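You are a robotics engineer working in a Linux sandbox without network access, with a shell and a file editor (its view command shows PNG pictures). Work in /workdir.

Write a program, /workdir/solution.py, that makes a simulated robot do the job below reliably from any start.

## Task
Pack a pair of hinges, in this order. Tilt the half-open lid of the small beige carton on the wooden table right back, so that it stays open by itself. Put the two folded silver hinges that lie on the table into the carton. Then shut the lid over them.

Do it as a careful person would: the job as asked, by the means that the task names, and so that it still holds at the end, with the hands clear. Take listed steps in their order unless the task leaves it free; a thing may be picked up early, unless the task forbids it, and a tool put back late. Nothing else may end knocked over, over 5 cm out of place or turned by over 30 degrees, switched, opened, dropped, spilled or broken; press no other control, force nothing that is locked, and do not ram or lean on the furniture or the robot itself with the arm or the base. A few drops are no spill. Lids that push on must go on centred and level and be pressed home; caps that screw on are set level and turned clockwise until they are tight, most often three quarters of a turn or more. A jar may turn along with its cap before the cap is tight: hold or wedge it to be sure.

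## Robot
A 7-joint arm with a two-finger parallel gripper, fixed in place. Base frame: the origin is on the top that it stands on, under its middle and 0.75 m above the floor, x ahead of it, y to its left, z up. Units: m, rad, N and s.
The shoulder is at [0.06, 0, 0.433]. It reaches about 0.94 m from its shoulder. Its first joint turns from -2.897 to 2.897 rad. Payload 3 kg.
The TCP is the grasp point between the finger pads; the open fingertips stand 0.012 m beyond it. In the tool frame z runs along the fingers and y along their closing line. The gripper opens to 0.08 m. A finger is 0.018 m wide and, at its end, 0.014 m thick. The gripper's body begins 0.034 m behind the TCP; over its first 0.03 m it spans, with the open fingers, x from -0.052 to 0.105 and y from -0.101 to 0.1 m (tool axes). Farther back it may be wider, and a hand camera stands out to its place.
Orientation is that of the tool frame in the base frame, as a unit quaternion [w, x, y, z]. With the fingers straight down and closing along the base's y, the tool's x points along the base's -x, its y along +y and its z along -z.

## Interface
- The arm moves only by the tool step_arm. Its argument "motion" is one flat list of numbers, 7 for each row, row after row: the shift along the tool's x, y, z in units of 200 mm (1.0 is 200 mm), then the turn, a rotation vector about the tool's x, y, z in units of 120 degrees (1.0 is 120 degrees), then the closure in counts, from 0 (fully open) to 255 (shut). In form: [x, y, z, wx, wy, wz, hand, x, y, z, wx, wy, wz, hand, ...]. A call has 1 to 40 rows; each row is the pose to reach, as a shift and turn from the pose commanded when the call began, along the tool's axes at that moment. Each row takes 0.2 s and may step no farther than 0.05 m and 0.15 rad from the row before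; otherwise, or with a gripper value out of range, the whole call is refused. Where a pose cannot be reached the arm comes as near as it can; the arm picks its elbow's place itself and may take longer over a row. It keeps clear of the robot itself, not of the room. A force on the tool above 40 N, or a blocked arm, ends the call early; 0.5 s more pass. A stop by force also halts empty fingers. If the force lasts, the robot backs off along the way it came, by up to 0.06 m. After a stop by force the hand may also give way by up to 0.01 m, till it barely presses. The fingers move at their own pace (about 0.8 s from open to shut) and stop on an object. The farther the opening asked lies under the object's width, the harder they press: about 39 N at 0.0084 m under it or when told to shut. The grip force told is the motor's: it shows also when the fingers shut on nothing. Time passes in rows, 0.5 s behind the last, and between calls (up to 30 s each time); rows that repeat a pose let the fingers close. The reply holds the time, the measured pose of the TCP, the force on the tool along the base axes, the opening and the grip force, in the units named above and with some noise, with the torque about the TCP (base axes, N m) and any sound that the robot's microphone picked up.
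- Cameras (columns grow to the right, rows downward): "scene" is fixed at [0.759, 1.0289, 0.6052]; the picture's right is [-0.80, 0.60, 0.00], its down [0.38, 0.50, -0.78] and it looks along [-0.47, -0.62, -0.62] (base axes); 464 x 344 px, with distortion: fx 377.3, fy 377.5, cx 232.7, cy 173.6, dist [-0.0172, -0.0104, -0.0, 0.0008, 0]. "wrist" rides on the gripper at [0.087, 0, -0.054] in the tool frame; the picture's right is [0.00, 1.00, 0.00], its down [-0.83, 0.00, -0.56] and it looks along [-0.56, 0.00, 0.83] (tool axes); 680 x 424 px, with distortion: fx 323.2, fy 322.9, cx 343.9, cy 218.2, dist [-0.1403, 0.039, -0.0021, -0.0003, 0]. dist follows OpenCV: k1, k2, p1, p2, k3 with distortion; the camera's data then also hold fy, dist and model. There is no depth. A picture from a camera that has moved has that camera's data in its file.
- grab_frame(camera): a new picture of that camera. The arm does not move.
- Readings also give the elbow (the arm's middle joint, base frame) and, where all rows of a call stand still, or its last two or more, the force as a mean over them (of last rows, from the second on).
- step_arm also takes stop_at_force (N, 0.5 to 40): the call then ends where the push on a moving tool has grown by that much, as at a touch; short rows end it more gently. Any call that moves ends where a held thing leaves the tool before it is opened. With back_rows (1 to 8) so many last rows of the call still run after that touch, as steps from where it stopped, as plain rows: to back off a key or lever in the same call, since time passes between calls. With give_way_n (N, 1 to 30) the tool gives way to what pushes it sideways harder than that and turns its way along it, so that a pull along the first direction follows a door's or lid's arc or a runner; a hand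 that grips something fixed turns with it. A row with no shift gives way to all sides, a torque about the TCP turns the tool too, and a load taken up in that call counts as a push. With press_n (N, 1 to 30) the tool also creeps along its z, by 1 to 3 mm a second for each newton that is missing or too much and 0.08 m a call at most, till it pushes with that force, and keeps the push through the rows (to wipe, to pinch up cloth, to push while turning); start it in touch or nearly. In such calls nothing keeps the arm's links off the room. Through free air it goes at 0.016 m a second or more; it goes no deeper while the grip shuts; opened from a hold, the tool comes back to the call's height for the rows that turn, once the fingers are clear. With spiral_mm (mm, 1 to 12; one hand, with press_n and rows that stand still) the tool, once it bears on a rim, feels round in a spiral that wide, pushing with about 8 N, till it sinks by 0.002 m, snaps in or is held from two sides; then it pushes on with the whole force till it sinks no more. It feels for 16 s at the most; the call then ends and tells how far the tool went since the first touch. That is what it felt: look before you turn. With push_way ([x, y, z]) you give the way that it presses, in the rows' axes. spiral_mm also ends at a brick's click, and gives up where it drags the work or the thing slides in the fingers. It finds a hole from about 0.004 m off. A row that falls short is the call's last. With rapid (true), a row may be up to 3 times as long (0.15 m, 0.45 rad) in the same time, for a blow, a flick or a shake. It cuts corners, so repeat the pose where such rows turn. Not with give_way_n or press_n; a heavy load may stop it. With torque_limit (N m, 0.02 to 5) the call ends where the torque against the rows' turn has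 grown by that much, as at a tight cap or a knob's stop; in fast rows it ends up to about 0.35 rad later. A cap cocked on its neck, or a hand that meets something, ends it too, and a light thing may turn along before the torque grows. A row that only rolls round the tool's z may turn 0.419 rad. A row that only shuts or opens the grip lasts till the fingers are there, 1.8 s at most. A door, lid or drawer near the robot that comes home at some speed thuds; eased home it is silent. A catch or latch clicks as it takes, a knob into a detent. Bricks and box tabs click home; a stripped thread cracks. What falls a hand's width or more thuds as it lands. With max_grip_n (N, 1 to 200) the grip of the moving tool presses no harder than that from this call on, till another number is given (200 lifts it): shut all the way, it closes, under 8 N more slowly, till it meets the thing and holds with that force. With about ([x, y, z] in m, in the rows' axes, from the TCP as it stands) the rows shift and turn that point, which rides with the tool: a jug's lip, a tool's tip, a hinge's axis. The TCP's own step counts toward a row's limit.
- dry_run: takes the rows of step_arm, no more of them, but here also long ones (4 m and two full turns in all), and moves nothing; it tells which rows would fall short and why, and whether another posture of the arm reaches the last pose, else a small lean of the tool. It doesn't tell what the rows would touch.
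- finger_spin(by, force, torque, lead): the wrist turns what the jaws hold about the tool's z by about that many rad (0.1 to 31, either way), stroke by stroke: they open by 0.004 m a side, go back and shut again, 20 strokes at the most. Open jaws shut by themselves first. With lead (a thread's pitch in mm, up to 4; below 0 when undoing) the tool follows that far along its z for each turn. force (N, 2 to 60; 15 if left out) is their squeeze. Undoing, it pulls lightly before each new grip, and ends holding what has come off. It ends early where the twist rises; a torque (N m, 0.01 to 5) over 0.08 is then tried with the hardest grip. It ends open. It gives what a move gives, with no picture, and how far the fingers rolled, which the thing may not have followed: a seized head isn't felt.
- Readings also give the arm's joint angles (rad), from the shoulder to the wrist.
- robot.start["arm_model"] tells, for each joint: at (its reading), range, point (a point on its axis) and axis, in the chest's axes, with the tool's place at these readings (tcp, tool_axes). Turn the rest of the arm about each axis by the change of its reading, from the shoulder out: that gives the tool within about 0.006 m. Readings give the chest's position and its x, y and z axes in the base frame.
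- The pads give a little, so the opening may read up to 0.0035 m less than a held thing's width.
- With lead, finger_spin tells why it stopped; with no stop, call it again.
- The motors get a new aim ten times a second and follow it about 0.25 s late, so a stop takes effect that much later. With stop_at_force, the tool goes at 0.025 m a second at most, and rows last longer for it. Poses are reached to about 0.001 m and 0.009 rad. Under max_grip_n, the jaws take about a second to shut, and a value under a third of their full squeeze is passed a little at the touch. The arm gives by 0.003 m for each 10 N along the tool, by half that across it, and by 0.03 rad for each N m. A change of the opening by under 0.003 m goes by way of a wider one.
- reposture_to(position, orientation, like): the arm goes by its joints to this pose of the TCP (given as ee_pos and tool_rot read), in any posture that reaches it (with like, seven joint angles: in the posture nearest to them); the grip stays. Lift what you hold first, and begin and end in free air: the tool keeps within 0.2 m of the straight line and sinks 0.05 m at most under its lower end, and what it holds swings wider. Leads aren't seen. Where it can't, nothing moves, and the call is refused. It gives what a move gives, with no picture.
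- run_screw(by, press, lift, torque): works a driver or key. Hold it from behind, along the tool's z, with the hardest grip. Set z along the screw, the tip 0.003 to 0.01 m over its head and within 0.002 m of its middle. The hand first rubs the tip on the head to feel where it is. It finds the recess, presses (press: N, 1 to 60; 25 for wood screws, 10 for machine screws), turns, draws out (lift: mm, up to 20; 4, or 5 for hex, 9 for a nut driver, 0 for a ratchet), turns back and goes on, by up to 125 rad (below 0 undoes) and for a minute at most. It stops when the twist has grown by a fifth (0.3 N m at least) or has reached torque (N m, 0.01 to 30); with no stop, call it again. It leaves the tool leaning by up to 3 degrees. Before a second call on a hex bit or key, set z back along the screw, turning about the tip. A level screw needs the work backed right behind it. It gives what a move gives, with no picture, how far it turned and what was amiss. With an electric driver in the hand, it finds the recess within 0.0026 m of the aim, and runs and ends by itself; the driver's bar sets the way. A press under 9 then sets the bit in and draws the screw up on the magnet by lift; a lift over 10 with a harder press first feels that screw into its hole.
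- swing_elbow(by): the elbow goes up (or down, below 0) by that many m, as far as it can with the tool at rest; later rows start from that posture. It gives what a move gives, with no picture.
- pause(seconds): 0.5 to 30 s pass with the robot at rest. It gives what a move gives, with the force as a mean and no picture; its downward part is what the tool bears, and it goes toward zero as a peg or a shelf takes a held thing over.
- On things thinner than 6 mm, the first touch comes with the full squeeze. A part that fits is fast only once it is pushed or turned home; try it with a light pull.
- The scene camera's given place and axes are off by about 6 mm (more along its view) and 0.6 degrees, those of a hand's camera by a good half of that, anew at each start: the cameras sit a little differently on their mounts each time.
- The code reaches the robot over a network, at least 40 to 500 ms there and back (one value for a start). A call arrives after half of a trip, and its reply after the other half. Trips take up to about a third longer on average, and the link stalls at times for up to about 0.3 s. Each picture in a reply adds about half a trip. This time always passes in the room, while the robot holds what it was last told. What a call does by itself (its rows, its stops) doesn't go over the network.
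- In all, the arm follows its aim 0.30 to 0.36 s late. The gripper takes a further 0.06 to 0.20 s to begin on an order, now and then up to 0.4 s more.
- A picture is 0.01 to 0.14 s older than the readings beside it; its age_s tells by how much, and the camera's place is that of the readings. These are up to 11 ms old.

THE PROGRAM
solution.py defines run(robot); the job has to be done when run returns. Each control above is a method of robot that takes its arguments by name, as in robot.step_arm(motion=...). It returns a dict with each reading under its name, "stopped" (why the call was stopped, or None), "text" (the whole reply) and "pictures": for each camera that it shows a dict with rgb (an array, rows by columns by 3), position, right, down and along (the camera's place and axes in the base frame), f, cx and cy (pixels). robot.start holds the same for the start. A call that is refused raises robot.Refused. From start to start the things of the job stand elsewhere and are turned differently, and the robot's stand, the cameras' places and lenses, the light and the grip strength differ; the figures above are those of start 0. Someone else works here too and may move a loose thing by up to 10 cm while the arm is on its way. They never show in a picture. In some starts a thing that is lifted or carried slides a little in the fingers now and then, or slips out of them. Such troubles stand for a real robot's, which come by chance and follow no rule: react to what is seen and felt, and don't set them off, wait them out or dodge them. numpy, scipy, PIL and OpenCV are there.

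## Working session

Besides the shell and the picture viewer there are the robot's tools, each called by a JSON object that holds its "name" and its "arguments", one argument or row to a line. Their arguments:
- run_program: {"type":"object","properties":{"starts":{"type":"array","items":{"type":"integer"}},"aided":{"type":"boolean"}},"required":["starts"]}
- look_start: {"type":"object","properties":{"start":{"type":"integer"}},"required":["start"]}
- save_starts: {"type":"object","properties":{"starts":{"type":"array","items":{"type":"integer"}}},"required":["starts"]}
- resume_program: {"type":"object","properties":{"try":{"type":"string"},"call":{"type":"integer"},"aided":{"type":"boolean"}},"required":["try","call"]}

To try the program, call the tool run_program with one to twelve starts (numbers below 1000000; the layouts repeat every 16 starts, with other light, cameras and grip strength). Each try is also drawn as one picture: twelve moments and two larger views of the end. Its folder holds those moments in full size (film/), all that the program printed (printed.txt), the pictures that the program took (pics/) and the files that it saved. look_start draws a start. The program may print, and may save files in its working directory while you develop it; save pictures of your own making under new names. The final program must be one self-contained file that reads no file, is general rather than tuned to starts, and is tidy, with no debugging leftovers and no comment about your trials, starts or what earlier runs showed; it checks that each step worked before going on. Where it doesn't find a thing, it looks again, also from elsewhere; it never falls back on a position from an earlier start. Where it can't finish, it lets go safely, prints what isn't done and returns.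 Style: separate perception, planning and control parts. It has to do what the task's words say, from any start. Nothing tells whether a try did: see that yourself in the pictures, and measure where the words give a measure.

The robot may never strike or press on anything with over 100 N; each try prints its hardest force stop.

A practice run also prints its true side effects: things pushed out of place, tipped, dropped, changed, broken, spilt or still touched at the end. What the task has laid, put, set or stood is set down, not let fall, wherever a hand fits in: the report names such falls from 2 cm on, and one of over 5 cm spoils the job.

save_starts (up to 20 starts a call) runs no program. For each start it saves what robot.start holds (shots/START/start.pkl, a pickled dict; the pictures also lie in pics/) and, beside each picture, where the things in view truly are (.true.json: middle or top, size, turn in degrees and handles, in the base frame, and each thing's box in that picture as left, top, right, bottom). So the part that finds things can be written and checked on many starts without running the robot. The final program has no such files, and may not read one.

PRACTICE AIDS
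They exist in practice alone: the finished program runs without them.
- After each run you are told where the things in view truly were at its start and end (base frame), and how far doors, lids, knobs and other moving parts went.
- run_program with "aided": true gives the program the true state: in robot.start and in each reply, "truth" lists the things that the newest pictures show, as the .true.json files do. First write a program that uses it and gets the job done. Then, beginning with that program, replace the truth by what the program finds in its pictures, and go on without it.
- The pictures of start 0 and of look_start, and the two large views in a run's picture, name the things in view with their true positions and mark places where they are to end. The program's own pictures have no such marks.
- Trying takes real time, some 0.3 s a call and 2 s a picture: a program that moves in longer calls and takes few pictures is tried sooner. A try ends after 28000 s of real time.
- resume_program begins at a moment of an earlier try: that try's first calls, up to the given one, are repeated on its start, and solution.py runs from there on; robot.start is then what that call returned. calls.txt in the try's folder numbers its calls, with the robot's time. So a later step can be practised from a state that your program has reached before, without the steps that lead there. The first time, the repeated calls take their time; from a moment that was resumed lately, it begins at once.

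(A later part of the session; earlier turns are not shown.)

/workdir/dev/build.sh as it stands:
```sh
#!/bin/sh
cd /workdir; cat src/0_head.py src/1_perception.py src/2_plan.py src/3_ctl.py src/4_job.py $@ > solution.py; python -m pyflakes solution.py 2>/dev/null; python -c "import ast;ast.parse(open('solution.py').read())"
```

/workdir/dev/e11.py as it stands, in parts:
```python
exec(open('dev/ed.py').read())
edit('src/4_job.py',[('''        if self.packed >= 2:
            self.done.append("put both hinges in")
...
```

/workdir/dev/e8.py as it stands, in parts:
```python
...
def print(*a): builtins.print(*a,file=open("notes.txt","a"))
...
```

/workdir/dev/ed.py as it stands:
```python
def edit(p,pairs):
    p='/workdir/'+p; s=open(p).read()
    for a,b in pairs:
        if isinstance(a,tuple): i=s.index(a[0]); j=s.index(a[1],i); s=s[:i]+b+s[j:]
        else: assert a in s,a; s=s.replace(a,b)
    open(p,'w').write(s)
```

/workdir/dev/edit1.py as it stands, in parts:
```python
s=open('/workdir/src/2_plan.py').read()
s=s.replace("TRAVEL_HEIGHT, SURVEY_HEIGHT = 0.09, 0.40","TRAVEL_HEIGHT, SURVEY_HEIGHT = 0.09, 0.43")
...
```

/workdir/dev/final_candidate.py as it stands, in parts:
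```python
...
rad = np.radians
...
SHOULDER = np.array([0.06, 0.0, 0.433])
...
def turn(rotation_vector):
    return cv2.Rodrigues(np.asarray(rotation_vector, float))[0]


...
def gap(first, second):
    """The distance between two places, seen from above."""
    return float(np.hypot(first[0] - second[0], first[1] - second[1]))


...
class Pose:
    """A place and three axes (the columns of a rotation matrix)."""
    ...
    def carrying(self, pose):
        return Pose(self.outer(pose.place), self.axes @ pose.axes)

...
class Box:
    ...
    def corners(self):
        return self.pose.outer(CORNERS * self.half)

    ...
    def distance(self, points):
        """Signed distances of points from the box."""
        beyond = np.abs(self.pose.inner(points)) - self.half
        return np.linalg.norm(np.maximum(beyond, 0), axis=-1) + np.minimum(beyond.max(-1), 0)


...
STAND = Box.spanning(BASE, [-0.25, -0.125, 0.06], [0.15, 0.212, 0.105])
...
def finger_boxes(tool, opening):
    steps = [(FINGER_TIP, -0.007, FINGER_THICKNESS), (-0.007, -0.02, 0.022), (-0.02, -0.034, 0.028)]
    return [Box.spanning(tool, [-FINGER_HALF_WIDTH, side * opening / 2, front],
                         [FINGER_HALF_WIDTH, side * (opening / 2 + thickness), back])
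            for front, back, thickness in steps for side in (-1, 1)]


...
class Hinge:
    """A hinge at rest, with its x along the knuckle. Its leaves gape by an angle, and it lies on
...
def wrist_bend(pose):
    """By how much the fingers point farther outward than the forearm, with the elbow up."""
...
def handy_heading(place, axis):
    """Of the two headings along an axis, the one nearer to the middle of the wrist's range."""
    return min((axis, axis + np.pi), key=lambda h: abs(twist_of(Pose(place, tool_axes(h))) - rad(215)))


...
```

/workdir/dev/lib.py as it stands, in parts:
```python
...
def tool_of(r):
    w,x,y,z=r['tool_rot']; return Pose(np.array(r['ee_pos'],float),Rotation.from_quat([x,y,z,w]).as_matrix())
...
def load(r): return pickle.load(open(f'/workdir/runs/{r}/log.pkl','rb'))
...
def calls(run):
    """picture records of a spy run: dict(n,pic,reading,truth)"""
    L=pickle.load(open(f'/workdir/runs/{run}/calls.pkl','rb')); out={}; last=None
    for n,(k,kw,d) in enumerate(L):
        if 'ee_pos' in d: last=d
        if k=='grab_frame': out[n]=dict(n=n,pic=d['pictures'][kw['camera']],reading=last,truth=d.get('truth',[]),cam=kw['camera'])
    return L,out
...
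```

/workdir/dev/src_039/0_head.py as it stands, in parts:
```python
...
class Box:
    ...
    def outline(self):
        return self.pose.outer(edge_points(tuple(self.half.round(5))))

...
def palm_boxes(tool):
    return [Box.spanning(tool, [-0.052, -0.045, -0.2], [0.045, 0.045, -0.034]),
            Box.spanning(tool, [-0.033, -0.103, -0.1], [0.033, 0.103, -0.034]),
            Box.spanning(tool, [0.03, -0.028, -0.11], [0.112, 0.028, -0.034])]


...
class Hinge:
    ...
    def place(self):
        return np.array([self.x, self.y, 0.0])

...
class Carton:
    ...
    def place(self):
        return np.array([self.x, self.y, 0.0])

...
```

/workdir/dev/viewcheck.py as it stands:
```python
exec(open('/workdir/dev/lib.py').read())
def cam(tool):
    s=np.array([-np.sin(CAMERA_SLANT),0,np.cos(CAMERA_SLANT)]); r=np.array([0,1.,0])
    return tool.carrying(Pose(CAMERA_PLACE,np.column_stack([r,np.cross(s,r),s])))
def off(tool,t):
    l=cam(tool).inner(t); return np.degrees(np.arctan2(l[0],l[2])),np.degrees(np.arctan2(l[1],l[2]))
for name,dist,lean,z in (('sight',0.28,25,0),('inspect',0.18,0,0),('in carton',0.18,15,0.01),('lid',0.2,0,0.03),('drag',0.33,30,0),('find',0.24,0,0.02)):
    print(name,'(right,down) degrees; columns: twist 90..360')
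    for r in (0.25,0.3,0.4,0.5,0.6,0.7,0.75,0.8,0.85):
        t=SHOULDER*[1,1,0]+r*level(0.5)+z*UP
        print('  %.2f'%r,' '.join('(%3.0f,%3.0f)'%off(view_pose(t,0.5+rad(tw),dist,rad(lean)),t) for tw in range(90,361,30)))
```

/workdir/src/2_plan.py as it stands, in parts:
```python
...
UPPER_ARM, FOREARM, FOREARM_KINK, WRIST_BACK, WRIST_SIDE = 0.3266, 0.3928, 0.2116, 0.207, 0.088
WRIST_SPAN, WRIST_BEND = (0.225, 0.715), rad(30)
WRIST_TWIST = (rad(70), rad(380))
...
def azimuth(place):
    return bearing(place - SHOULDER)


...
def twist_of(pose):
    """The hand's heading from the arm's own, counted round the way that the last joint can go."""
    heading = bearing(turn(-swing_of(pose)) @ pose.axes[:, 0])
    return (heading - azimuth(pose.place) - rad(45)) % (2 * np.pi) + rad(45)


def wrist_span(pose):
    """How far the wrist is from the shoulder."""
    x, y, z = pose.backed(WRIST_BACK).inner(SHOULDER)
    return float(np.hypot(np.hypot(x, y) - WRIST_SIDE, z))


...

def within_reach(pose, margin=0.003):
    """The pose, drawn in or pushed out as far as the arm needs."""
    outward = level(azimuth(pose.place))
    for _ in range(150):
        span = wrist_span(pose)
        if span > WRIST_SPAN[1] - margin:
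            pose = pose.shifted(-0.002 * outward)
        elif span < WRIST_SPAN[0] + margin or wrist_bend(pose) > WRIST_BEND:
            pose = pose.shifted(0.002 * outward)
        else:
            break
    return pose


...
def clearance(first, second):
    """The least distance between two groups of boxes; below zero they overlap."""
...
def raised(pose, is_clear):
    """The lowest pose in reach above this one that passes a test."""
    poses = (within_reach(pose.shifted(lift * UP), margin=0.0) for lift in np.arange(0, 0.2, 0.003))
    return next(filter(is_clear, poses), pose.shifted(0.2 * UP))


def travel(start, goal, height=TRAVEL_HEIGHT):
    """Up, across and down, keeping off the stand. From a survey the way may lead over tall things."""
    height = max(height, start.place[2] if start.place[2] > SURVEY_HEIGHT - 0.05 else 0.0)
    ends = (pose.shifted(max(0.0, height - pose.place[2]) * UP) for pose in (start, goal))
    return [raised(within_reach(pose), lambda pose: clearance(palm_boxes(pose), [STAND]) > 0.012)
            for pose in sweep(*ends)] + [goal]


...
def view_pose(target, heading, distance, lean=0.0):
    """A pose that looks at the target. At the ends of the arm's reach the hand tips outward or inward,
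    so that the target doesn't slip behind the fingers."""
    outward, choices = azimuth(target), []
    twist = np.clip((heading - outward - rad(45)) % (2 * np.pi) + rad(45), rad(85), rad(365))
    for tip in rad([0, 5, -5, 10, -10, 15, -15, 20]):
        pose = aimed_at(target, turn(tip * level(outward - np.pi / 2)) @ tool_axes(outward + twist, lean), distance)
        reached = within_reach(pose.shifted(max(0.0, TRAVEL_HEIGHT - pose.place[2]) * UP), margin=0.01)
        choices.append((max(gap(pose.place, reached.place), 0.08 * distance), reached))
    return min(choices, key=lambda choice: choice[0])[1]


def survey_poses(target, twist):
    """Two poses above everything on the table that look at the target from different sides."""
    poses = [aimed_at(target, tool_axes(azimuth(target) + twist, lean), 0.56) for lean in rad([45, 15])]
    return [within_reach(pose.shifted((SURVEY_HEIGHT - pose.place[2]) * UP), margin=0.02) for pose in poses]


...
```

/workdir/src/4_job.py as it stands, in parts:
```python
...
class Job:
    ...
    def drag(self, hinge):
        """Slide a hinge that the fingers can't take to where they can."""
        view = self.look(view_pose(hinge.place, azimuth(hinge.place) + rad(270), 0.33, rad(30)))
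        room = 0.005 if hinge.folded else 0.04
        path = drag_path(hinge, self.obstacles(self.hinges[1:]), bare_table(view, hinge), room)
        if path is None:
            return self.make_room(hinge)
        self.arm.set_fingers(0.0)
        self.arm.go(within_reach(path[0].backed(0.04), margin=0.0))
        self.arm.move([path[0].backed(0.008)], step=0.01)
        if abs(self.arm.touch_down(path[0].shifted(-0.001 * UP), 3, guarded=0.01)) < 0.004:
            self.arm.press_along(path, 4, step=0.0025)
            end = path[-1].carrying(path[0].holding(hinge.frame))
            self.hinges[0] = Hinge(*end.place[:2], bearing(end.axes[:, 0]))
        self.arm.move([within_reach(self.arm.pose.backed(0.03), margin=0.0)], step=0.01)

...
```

```bash
cd /workdir; grep -l "blocked" runs/*/printed.txt runs/*/notes.txt; cat > dev/t.py <<'EOF'
exec(open('/workdir/dev/lib.py').read())
# all reached poses near the base in all spy runs: how close did hand parts come to the first joint's axis?
rows=[]
for f in sorted(glob.glob('/workdir/runs/0[2-4]*/calls.pkl')):
    run=f.split('/')[-2]
    if int(run[:3])<26: continue
    L=pickle.load(open(f,'rb'))
    for n,(k,kw,d) in enumerate(L):
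        if k=='step_arm':
            T=tool_of(d); pts=np.vstack([b.outline() for b in palm_boxes(T)])
            r=np.hypot(pts[:,0]-0.06,pts[:,1]).min()
            rows.append((d['joint angles'][3],round(r,3),round(wrist_span(T),3),round(np.degrees(twist_of(T))),round(T.place[2],3),run,n,(d['stopped'] or '')[18:50],d['joint angles']))
print('by elbow'); [print(r) for r in sorted(rows,reverse=True)[:22]]
print('by radius'); [print(r) for r in sorted(rows,key=lambda r:r[1])[:14]]
EOF
python dev/t.py | sed 's/np.float64//g'
```

```text
runs/041_start50004/printed.txt
runs/014_start12/notes.txt
runs/041_start50004/notes.txt
by elbow
(2.962, (0.14), 0.236, 174, (0.191), '030_start15', 41, '', [-0.771, -0.161, 0.682, 2.962, 0.216, 0.752, -0.075])
(2.96, (0.139), 0.235, 174, (0.189), '031_start15', 88, '', [-0.976, -0.185, 0.902, 2.96, 0.298, 0.754, -0.14])
(2.957, (0.189), 0.233, 272, (0.196), '041_start50004', 43, '', [-0.265, -0.173, 0.909, 2.957, -0.452, 0.499, -1.056])
(2.957, (0.168), 0.238, 221, (0.189), '031_start12', 82, '', [-0.644, -0.155, 0.871, 2.957, -0.188, 0.66, -0.407])
(2.953, (0.19), 0.235, 271, (0.196), '041_start50004', 38, '', [-0.281, -0.18, 0.939, 2.953, -0.414, 0.503, -1.065])
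(2.948, (0.168), 0.24, 221, (0.192), '033_start12', 37, '', [-0.346, -0.126, 0.545, 2.948, -0.267, 0.691, -0.353])
(2.941, (0.196), 0.244, 303, (0.102), '032_start120', 38, '', [0.838, 0.358, 0.01, 2.941, 0.129, -0.171, -2.22])
(2.939, (0.169), 0.242, 220, (0.192), '026_start44', 44, '', [-0.347, -0.117, 0.532, 2.939, -0.274, 0.702, -0.337])
(2.915, (0.189), 0.238, 271, (0.176), '041_start50004', 37, '', [-0.421, -0.026, 0.993, 2.915, -0.731, 0.504, -0.827])
(2.915, (0.189), 0.238, 271, (0.176), '041_start50004', 36, 'the arm was blocked (arm near th', [-0.421, -0.026, 0.993, 2.915, -0.731, 0.504, -0.826])
(2.915, (0.189), 0.237, 272, (0.175), '041_start50004', 42, '', [-0.389, -0.019, 0.948, 2.915, -0.764, 0.504, -0.822])
(2.915, (0.189), 0.237, 272, (0.175), '041_start50004', 41, 'the arm was blocked (arm near th', [-0.389, -0.019, 0.948, 2.915, -0.764, 0.504, -0.82])
(2.911, (0.186), 0.25, 235, (0.193), '026_start39', 68, '', [0.269, -0.113, 0.826, 2.911, -0.377, 0.653, -0.48])
(2.911, (0.127), 0.232, 172, (0.06), '030_start15', 43, '', [0.155, 0.602, -0.414, 2.911, -0.803, -0.337, 0.792])
(2.902, (0.189), 0.244, 289, (0.185), '041_start50004', 39, '', [-0.346, -0.066, 0.969, 2.902, -0.668, 0.555, -1.173])
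(2.901, (0.19), 0.246, 289, (0.186), '041_start50004', 34, '', [-0.456, -0.079, 1.096, 2.901, -0.634, 0.552, -1.199])
(2.897, (0.209), 0.258, 323, (0.063), '032_start120', 39, '', [0.92, 0.574, -0.038, 2.897, 0.103, -0.389, -2.512])
(2.896, (0.19), 0.246, 289, (0.185), '041_start50004', 44, '', [-0.314, -0.054, 0.935, 2.896, -0.677, 0.571, -1.162])
(2.887, (0.135), 0.261, 297, (0.458), '033_start12', 109, '', [-1.183, -1.129, 0.15, 2.887, -0.112, 1.274, -1.944])
(2.885, (0.108), 0.25, 260, (0.461), '033_start10', 82, '', [2.183, -1.134, 0.002, 2.885, -0.515, 1.578, -0.873])
(2.883, (0.127), 0.258, 298, (0.46), '033_start9', 128, '', [0.229, -1.152, -0.082, 2.883, -0.344, 1.361, -1.73])
(2.871, (0.127), 0.257, 298, (0.459), '033_start7', 64, '', [0.846, -1.185, -0.246, 2.871, -0.492, 1.442, -1.578])
by radius
(2.885, (0.108), 0.25, 260, (0.461), '033_start10', 82, '', [2.183, -1.134, 0.002, 2.885, -0.515, 1.578, -0.873])
(2.798, (0.115), 0.251, 299, (0.459), '033_start10', 68, '', [1.97, -1.614, -0.611, 2.798, -0.88, 2.04, -1.023])
(2.84, (0.118), 0.245, 307, (0.458), '030_start11', 166, '', [1.126, -1.531, -0.564, 2.84, -0.833, 1.871, -1.281])
(2.911, (0.127), 0.232, 172, (0.06), '030_start15', 43, '', [0.155, 0.602, -0.414, 2.911, -0.803, -0.337, 0.792])
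(2.871, (0.127), 0.257, 298, (0.459), '033_start7', 64, '', [0.846, -1.185, -0.246, 2.871, -0.492, 1.442, -1.578])
(2.883, (0.127), 0.258, 298, (0.46), '033_start9', 128, '', [0.229, -1.152, -0.082, 2.883, -0.344, 1.361, -1.73])
(2.688, (0.128), 0.23, 173, (0.064), '031_start15', 90, '', [-0.417, 0.55, -0.012, 2.688, -1.99, 0.016, 1.794])
(2.868, (0.129), 0.248, 172, (0.038), '030_start15', 45, '', [0.201, 0.714, -0.414, 2.868, -0.735, -0.407, 0.782])
(2.613, (0.129), 0.26, 172, (0.022), '031_start15', 93, '', [-0.721, 0.733, 0.243, 2.613, -2.091, 0.213, 1.815])
(2.599, (0.129), 0.267, 172, (0.013), '031_start15', 96, 'the force on the tool changed by', [-0.794, 0.778, 0.281, 2.599, -2.094, 0.253, 1.775])
(2.599, (0.129), 0.267, 172, (0.013), '031_start15', 97, '', [-0.794, 0.778, 0.281, 2.599, -2.094, 0.251, 1.775])
(2.601, (0.129), 0.267, 172, (0.013), '031_start15', 98, '', [-0.792, 0.777, 0.283, 2.601, -2.094, 0.255, 1.777])
(2.848, (0.13), 0.26, 63, (0.459), '026_start55', 98, '', [0.155, -1.206, 0.354, 2.848, 0.586, 1.51, 1.463])
(2.822, (0.13), 0.261, 172, (0.022), '030_start15', 47, '', [0.23, 0.798, -0.422, 2.822, -0.749, -0.456, 0.829])
```

```bash
cd /workdir; grep -B2 -A2 blocked runs/014_start12/notes.txt | cut -c1-200; cat > dev/t.py <<'EOF'
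exec(open('/workdir/dev/lib.py').read())
import importlib.util
spec=importlib.util.spec_from_file_location('old','/workdir/dev/final_candidate.py'); O=importlib.util.module_from_spec(spec); sys.modules['old']=O; spec.loader.exec_module(O)
L,P=calls('041_start50004')
print(L[0][2]['arm_model'])
def rows(n):
    k,kw,d=L[n]; last=[x[2] for x in L[:n] if 'ee_pos' in x[2]][-1]; A=tool_of(last)
    for i,r in enumerate(np.array(kw['motion']).reshape(-1,7)):
        T=A.carrying(Pose(r[:3]*0.2,turn(r[3:6]*rad(120))))
        print(' ',i+1,np.round(T.place,3)*1000,'span %.3f bend %.0f twist %.0f'%(wrist_span(T),np.degrees(wrist_bend(T)),np.degrees(twist_of(T))),np.round(T.axes[:,2],2))
print('call 36'); rows(36); print('call 46'); print(L[45][0],L[46][0],L[46][2]['joint angles']); rows(46)
for run in ('032_start116',):
    L,P=calls(run); N=open(f'/workdir/runs/{run}/notes.txt').read()
    import re
    print(re.findall(r'^(sight_hinge|pick)  \(call (\d+)',N,re.M))
h=Hinge(0.28,0.111,rad(135)); hd=handy_heading(h.place,h.yaw)
for f in (O.view_pose,view_pose):
    p=f(h.place,hd,0.28,rad(25)); p=Pose(p.place,p.axes); print(p.place*1000,p.axes[:,2],'span %.3f bend %.0f twist %.0f'%(wrist_span(p),np.degrees(wrist_bend(p)),np.degrees(twist_of(p))))
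EOF
python dev/t.py | sed 's/np.float64//g' | cut -c1-900
```

```text
      truth 107 [([0.819, -0.304], -146.0)] [39.9] [([0.742, -0.14, 0.003], 73.0, 0), ([0.3, 0.01, 0.003], 44.0, 0)] 
    things_on_table [None [H(0.2965,0.0039,43.2)]]
      ! call 108 stopped in row 17: the arm was blocked (hand on something outside); th [0.7, 0.2, 0.4]
      truth 110 [([0.819, -0.304], -146.0)] [39.9] [([0.742, -0.14, 0.003], 73.0, 0), ([0.3, 0.01, 0.003], 44.0, 0)] 
      truth 112 [([0.819, -0.304], -146.0)] [39.9] [([0.742, -0.14, 0.003], 73.0, 0), ([0.3, 0.01, 0.003], 44.0, 0)] 
{'at': [0.30962, -0.2159, 0.0384, 2.58344, 0.01187, 0.77388, 0.33842], 'range': [[-2.86234, 2.86234], [-1.72788, 1.72788], [-2.86234, 2.86234], [0.10472, 3.03687], [-2.86234, 2.86234], [-0.57596, 3.12414], [-3.64774, 2.07694]], 'point': [[0.06, 0.0, 0.0], [0.06, 0.0, 0.0], [-0.0045, -0.0206, 0.3087], [0.0713, 0.0069, 0.3264], [0.3797, 0.1166, 0.1094], [0.3797, 0.1166, 0.1094], [0.4627, 0.1458, 0.0024]], 'axis': [[0.0, 0.0, 1.0], [-0.3046, 0.9525, 0.0], [-0.204, -0.0652, 0.9768], [-0.3401, 0.9404, -0.0082], [0.6592, 0.2322, -0.7152], [-0.3322, 0.9432, 0.0], [0.0, 0.0, -1.0]], 'slides': [False, False, False, False, False, False, False], 'tcp': [0.4627, 0.1458, -0.0976], 'tool_axes': [[-1.0, -0.0002, 0.0], [-0.0002, 1.0, 0.0], [0.0, 0.0, -1.0]]}
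call 36
  1 [315. 143. 186.] span 0.246 bend -33 twist 289 [ 0.08 -0.4  -0.91]
  2 [315. 141. 182.] span 0.243 bend -31 twist 282 [ 0.08 -0.39 -0.92]
  3 [314. 139. 178.] span 0.240 bend -29 twist 276 [ 0.07 -0.37 -0.93]
  4 [313. 137. 175.] span 0.238 bend -27 twist 269 [ 0.07 -0.35 -0.93]
  5 [313. 135. 171.] span 0.235 bend -25 twist 262 [ 0.06 -0.34 -0.94]
  6 [312. 133. 167.] span 0.232 bend -24 twist 256 [ 0.06 -0.32 -0.95]
  7 [311. 131. 164.] span 0.230 bend -22 twist 249 [ 0.05 -0.3  -0.95]
  8 [313. 130. 160.] span 0.230 bend -20 twist 242 [ 0.04 -0.28 -0.96]
  9 [314. 129. 156.] span 0.229 bend -18 twist 235 [ 0.04 -0.27 -0.96]
  10 [315. 128. 153.] span 0.229 bend -17 twist 229 [ 0.03 -0.25 -0.97]
  11 [316. 127. 149.] span 0.229 bend -15 twist 222 [ 0.03 -0.23 -0.97]
  12 [316. 125. 145.] span 0.229 bend -13 twist 215 [ 0.02 -0.21 -0.98]
  13 [317. 123. 141.] span 0.228 bend -12 twist 209 [ 0.02 -0.19 -0.98]
  14 [318. 122. 138.] span 0.229 bend -10 twist 202 [ 0.01 -0.18 -0.98]
  15 [319. 121. 134.] span 0.230 bend -9 twist 195 [ 0.01 -0.16 -0.99]
  16 [319. 119. 130.] span 0.229 bend -7 twist 188 [-0.   -0.14 -0.99]
  17 [318. 117. 127.] span 0.228 bend -6 twist 182 [-0.01 -0.12 -0.99]
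  18 [318. 115. 123.] span 0.229 bend 5 twist 175 [-0.01 -0.1  -0.99]
  19 [319. 113. 119.] span 0.229 bend 4 twist 168 [-0.02 -0.09 -1.  ]
  20 [318. 111. 116.] span 0.229 bend 4 twist 162 [-0.02 -0.07 -1.  ]
  21 [318. 109. 112.] span 0.229 bend 5 twist 155 [-0.03 -0.05 -1.  ]
  22 [316. 106. 108.] span 0.229 bend 6 twist 148 [-0.03 -0.03 -1.  ]
  23 [314. 104. 105.] span 0.228 bend 7 twist 141 [-0.04 -0.01 -1.  ]
call 46
grab_frame step_arm [-0.271, 0.386, 0.312, 2.808, -1.517, 0.127, 1.822]
  1 [316. 141. 185.] span 0.246 bend -33 twist 289 [ 0.08 -0.41 -0.91]
  2 [315. 139. 181.] span 0.243 bend -31 twist 282 [ 0.07 -0.39 -0.92]
  3 [315. 137. 178.] span 0.240 bend -29 twist 276 [ 0.07 -0.38 -0.92]
  4 [314. 135. 174.] span 0.238 bend -27 twist 269 [ 0.06 -0.36 -0.93]
  5 [313. 133. 170.] span 0.235 bend -26 twist 262 [ 0.06 -0.34 -0.94]
  6 [313. 131. 167.] span 0.232 bend -24 twist 256 [ 0.05 -0.32 -0.94]
  7 [312. 129. 163.] span 0.230 bend -22 twist 249 [ 0.05 -0.31 -0.95]
  8 [313. 128. 159.] span 0.230 bend -20 twist 242 [ 0.04 -0.29 -0.96]
  9 [314. 127. 156.] span 0.229 bend -19 twist 235 [ 0.04 -0.27 -0.96]
  10 [315. 126. 152.] span 0.230 bend -17 twist 229 [ 0.03 -0.25 -0.97]
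  11 [317. 125. 149.] span 0.230 bend -15 twist 222 [ 0.03 -0.23 -0.97]
  12 [317. 123. 145.] span 0.229 bend -14 twist 215 [ 0.02 -0.22 -0.98]
  13 [317. 122. 141.] span 0.229 bend -12 twist 209 [ 0.02 -0.2  -0.98]
  14 [317. 120. 138.] span 0.228 bend -10 twist 202 [ 0.01 -0.18 -0.98]
  15 [318. 119. 134.] span 0.228 bend -9 twist 195 [ 0.   -0.16 -0.99]
  16 [318. 117. 130.] span 0.228 bend -7 twist 189 [-0.   -0.14 -0.99]
  17 [318. 116. 127.] span 0.229 bend -6 twist 182 [-0.01 -0.12 -0.99]
  18 [319. 114. 123.] span 0.229 bend 5 twist 175 [-0.01 -0.11 -0.99]
  19 [319. 112. 119.] span 0.230 bend 4 twist 168 [-0.02 -0.09 -1.  ]
  20 [318. 110. 116.] span 0.230 bend 4 twist 162 [-0.02 -0.07 -1.  ]
  21 [318. 108. 112.] span 0.229 bend 5 twist 155 [-0.03 -0.05 -1.  ]
  22 [316. 106. 108.] span 0.229 bend 6 twist 148 [-0.04 -0.03 -1.  ]
  23 [315. 104. 105.] span 0.228 bend 7 twist 142 [-0.04 -0.01 -1.  ]
[('sight_hinge', '33'), ('pick', '35'), ('sight_hinge', '54'), ('pick', '56')]
[347.46 160.56 190.61] [ 0.3  -0.3  -0.91] span 0.235 bend -26 twist 286
[316.53 140.9  184.99] [ 0.09 -0.41 -0.91] span 0.246 bend -32 twist 289
```

```bash
cd /workdir; grep -n "within_reach" src/*.py | cut -c1-150; python - <<'EOF'
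exec(open('dev/ed.py').read())
edit('src/2_plan.py',[
('WRIST_SPAN, WRIST_BEND = (0.225, 0.715), rad(30)','WRIST_SPAN, EASY_SPAN, WRIST_BEND = (0.225, 0.715), (0.26, 0.705), rad(30)'),
('''def within_reach(pose, margin=0.003):
    """The pose, drawn in or pushed out as far as the arm needs."""''','''def within_reach(pose, spans=WRIST_SPAN):
    """The pose, drawn in or pushed out till the wrist's distance from the shoulder lies within the spans."""'''),
('span > WRIST_SPAN[1] - margin','span > spans[1]'),('span < WRIST_SPAN[0] + margin','span < spans[0]'),
(', margin=0.0)',')'),(', margin=0.01)',', EASY_SPAN)'),(', margin=0.02)',', EASY_SPAN)'),
('raised(within_reach(pose), lambda','raised(within_reach(pose, EASY_SPAN), lambda'),
])
edit('src/4_job.py',[(', margin=0.0)',')')])
EOF
grep -n "within_reach" src/*.py | cut -c1-160; python dev/viewcheck.py | grep -E "^[a-z]|0.25|0.30|0.85"; cat > dev/t.py <<'EOF'
exec(open('/workdir/dev/lib.py').read())
import importlib.util
spec=importlib.util.spec_from_file_location('old','/workdir/dev/final_candidate.py'); O=importlib.util.module_from_spec(spec); sys.modules['old']=O; spec.loader.exec_module(O)
for name,dist,lean,z in (('sight',0.28,25,0),('inspect',0.18,0,0),('in carton',0.18,15,0.01),('lid',0.2,0,0.03),('drag',0.33,30,0),('find',0.24,0,0.02)):
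    res=[[],[]]; rr=[[],[]]; low=[[],[]]
    for x in np.arange(0.1,0.36,0.03):
      for y in np.arange(-0.1,0.36,0.04):
        t=np.array([x,y,z])
        if STAND.distance([x,y,0.08])<0.04 or gap(t,SHOULDER)<0.17: continue
        for tw in range(90,361,30):
            for k,f in enumerate((O.view_pose,view_pose)):
                p=f(t,azimuth(t)+rad(tw),dist,rad(lean)); p=Pose(p.place,p.axes); B=palm_boxes(p)+finger_boxes(p,0.036)
                res[k].append(clearance(B,[STAND])); pts=np.vstack([b.corners() for b in B]); rr[k].append(np.hypot(pts[:,0]-0.06,pts[:,1]).min()); low[k].append(pts[:,2].min())
    print(name,'stand',[round(min(R),3) for R in res],'radius',[round(min(R),3) for R in rr],'low',[round(min(R),3) for R in low])
EOF
python dev/t.py | sed 's/np.float64//g'
```

```text
src/2_plan.py:68:def within_reach(pose, margin=0.003):
src/2_plan.py:118:    poses = (within_reach(pose.shifted(lift * UP), margin=0.0) for lift in np.arange(0, 0.2, 0.003))
src/2_plan.py:126:    return [raised(within_reach(pose), lambda pose: clearance(palm_boxes(pose), [STAND]) > 0.012)
src/2_plan.py:143:        reached = within_reach(pose.shifted(max(0.0, TRAVEL_HEIGHT - pose.place[2]) * UP), margin=0.01)
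src/2_plan.py:151:    return [within_reach(pose.shifted((SURVEY_HEIGHT - pose.place[2]) * UP), margin=0.02) for pose in poses]
src/2_plan.py:212:    return within_reach(pinch.shifted(shift), margin=0.0)
src/2_plan.py:277:    return within_reach(pose.shifted(height * UP), margin=0.0)
src/4_job.py:330:        self.arm.go(within_reach(path[0].backed(0.04), margin=0.0))
src/4_job.py:336:        self.arm.move([within_reach(self.arm.pose.backed(0.03), margin=0.0)], step=0.01)
src/2_plan.py:68:def within_reach(pose, spans=WRIST_SPAN):
src/2_plan.py:118:    poses = (within_reach(pose.shifted(lift * UP)) for lift in np.arange(0, 0.2, 0.003))
src/2_plan.py:126:    return [raised(within_reach(pose, EASY_SPAN), lambda pose: clearance(palm_boxes(pose), [STAND]) > 0.012)
src/2_plan.py:143:        reached = within_reach(pose.shifted(max(0.0, TRAVEL_HEIGHT - pose.place[2]) * UP), EASY_SPAN)
src/2_plan.py:151:    return [within_reach(pose.shifted((SURVEY_HEIGHT - pose.place[2]) * UP), EASY_SPAN) for pose in poses]
src/2_plan.py:212:    return within_reach(pinch.shifted(shift))
src/2_plan.py:277:    return within_reach(pose.shifted(height * UP))
src/4_job.py:330:        self.arm.go(within_reach(path[0].backed(0.04)))
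src/4_job.py:336:        self.arm.move([within_reach(self.arm.pose.backed(0.03))], step=0.01)
sight (right,down) degrees; columns: twist 90..360
  0.25 ( -2, -0) (  0,  0) ( -0, -0) ( -0, -0) (  0, -0) (  0,  0) (  2, -0) (  6,  3) (  7, 11) (  0, 14)
  0.30 ( -0, -0) (  0, -0) (  0, -0) ( -0, -0) ( -0,  0) (  0, -0) ( -0, -0) (  3,  1) (  2,  4) (  0,  7)
  0.85 (  0, -0) (  2,  1) (  1,  2) (  0,  4) ( -1,  2) ( -2,  1) ( -0, -0) ( -3, -2) (  0, -0) (  0, -0)
inspect (right,down) degrees; columns: twist 90..360
  0.25 ( -0,  0) ( -0, -0) ( -0, -1) (  0, -2) (  0, -1) (  0, -0) (  0, -0) (  2,  1) (  0,  0) ( -0, -0)
  0.30 ( -4,  0) (  0, -0) ( -1, -1) (  0, -2) (  1, -1) (  0, -0) (  4,  0) (  2,  1) (  0,  0) (  0,  0)
  0.85 (  1, -0) ( -0, -0) (  2,  2) (  0,  2) ( -2,  2) (  0, -0) ( -1, -0) ( -2, -1) ( -2, -4) (  0,  0)
in carton (right,down) degrees; columns: twist 90..360
  0.25 ( -4, -0) ( -3, -2) ( -0, -0) (  0, -3) (  0, -0) (  3, -2) (  4, -0) (  5,  2) (  6,  9) (  0, 12)
  0.30 ( -4, -0) ( -0, -0) (  0,  0) (  0, -0) (  0, -0) (  0, -0) (  4, -0) ( -0, -0) (  0, -0) (  0,  1)
  0.85 (  1, -0) (  2,  1) (  3,  5) (  0,  7) ( -3,  5) ( -2,  1) ( -1, -0) (  0,  0) (  0, -0) ( -0, -4)
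lid (right,down) degrees; columns: twist 90..360
  0.25 ( -1, -0) ( -4, -2) ( -4, -6) (  0, -8) (  4, -6) (  4, -2) (  1, -0) (  0, -0) (  1,  1) ( -0,  1)
  0.30 ( -2,  0) (  0, -0) ( -1, -1) ( -0, -2) (  1, -1) (  0,  0) (  2,  0) (  0,  0) (  2,  2) (  0,  2)
  0.85 (  3, -0) ( -0, -0) (  0, -0) (  0,  3) ( -0,  0) ( -0,  0) ( -3, -0) ( -0, -0) ( -1, -2) ( -0, -3)
drag (right,down) degrees; columns: twist 90..360
  0.25 (  0, -0) ( -1, -1) (  0, -0) ( -0,  0) (  0, -0) (  1, -1) (  0,  0) (  5,  2) (  7, 11) (  0, 16)
  0.30 ( -4, -0) ( -0, -0) (  0, -0) ( -0,  0) (  0, -0) (  0, -0) (  4, -0) (  3,  1) (  3,  5) (  0,  9)
  0.85 ( -0,  0) (  3,  2) (  2,  3) ( -0,  5) ( -2,  3) ( -3,  2) (  0, -0) ( -1, -0) (  0, -0) (  0,  0)
find (right,down) degrees; columns: twist 90..360
  0.25 ( -0, -0) ( -5, -2) ( -6, -8) (  0,-11) (  6, -8) (  5, -2) (  0, -0) (  1,  0) (  2,  3) ( -0,  2)
  0.30 ( -2,  0) ( -1, -0) (  0, -0) (  0, -0) ( -0,  0) (  1, -0) (  2,  0) (  3,  2) (  0,  0) ( -0,  0)
  0.85 (  1, -0) (  2,  1) (  0,  0) (  0,  2) (  0, -0) ( -2,  1) ( -1, -0) ( -0, -0) ( -2, -3) (  0,  0)
sight stand [0.05, 0.05] radius [(0.143), (0.145)] low [(0.176), (0.161)]
inspect stand [(0.012), (0.017)] radius [(0.173), (0.168)] low [(0.083), (0.07)]
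in carton stand [(0.007), (0.015)] radius [(0.145), (0.133)] low [(0.091), (0.079)]
lid stand [0.05, (0.037)] radius [(0.197), (0.186)] low [(0.129), (0.114)]
drag stand [0.05, 0.05] radius [(0.13), (0.146)] low [(0.224), (0.208)]
find stand [0.05, 0.05] radius [(0.205), (0.191)] low [(0.152), (0.131)]
```

```bash
cd /workdir; dev/build.sh dev/spy.py
```

```text
(no output)
```

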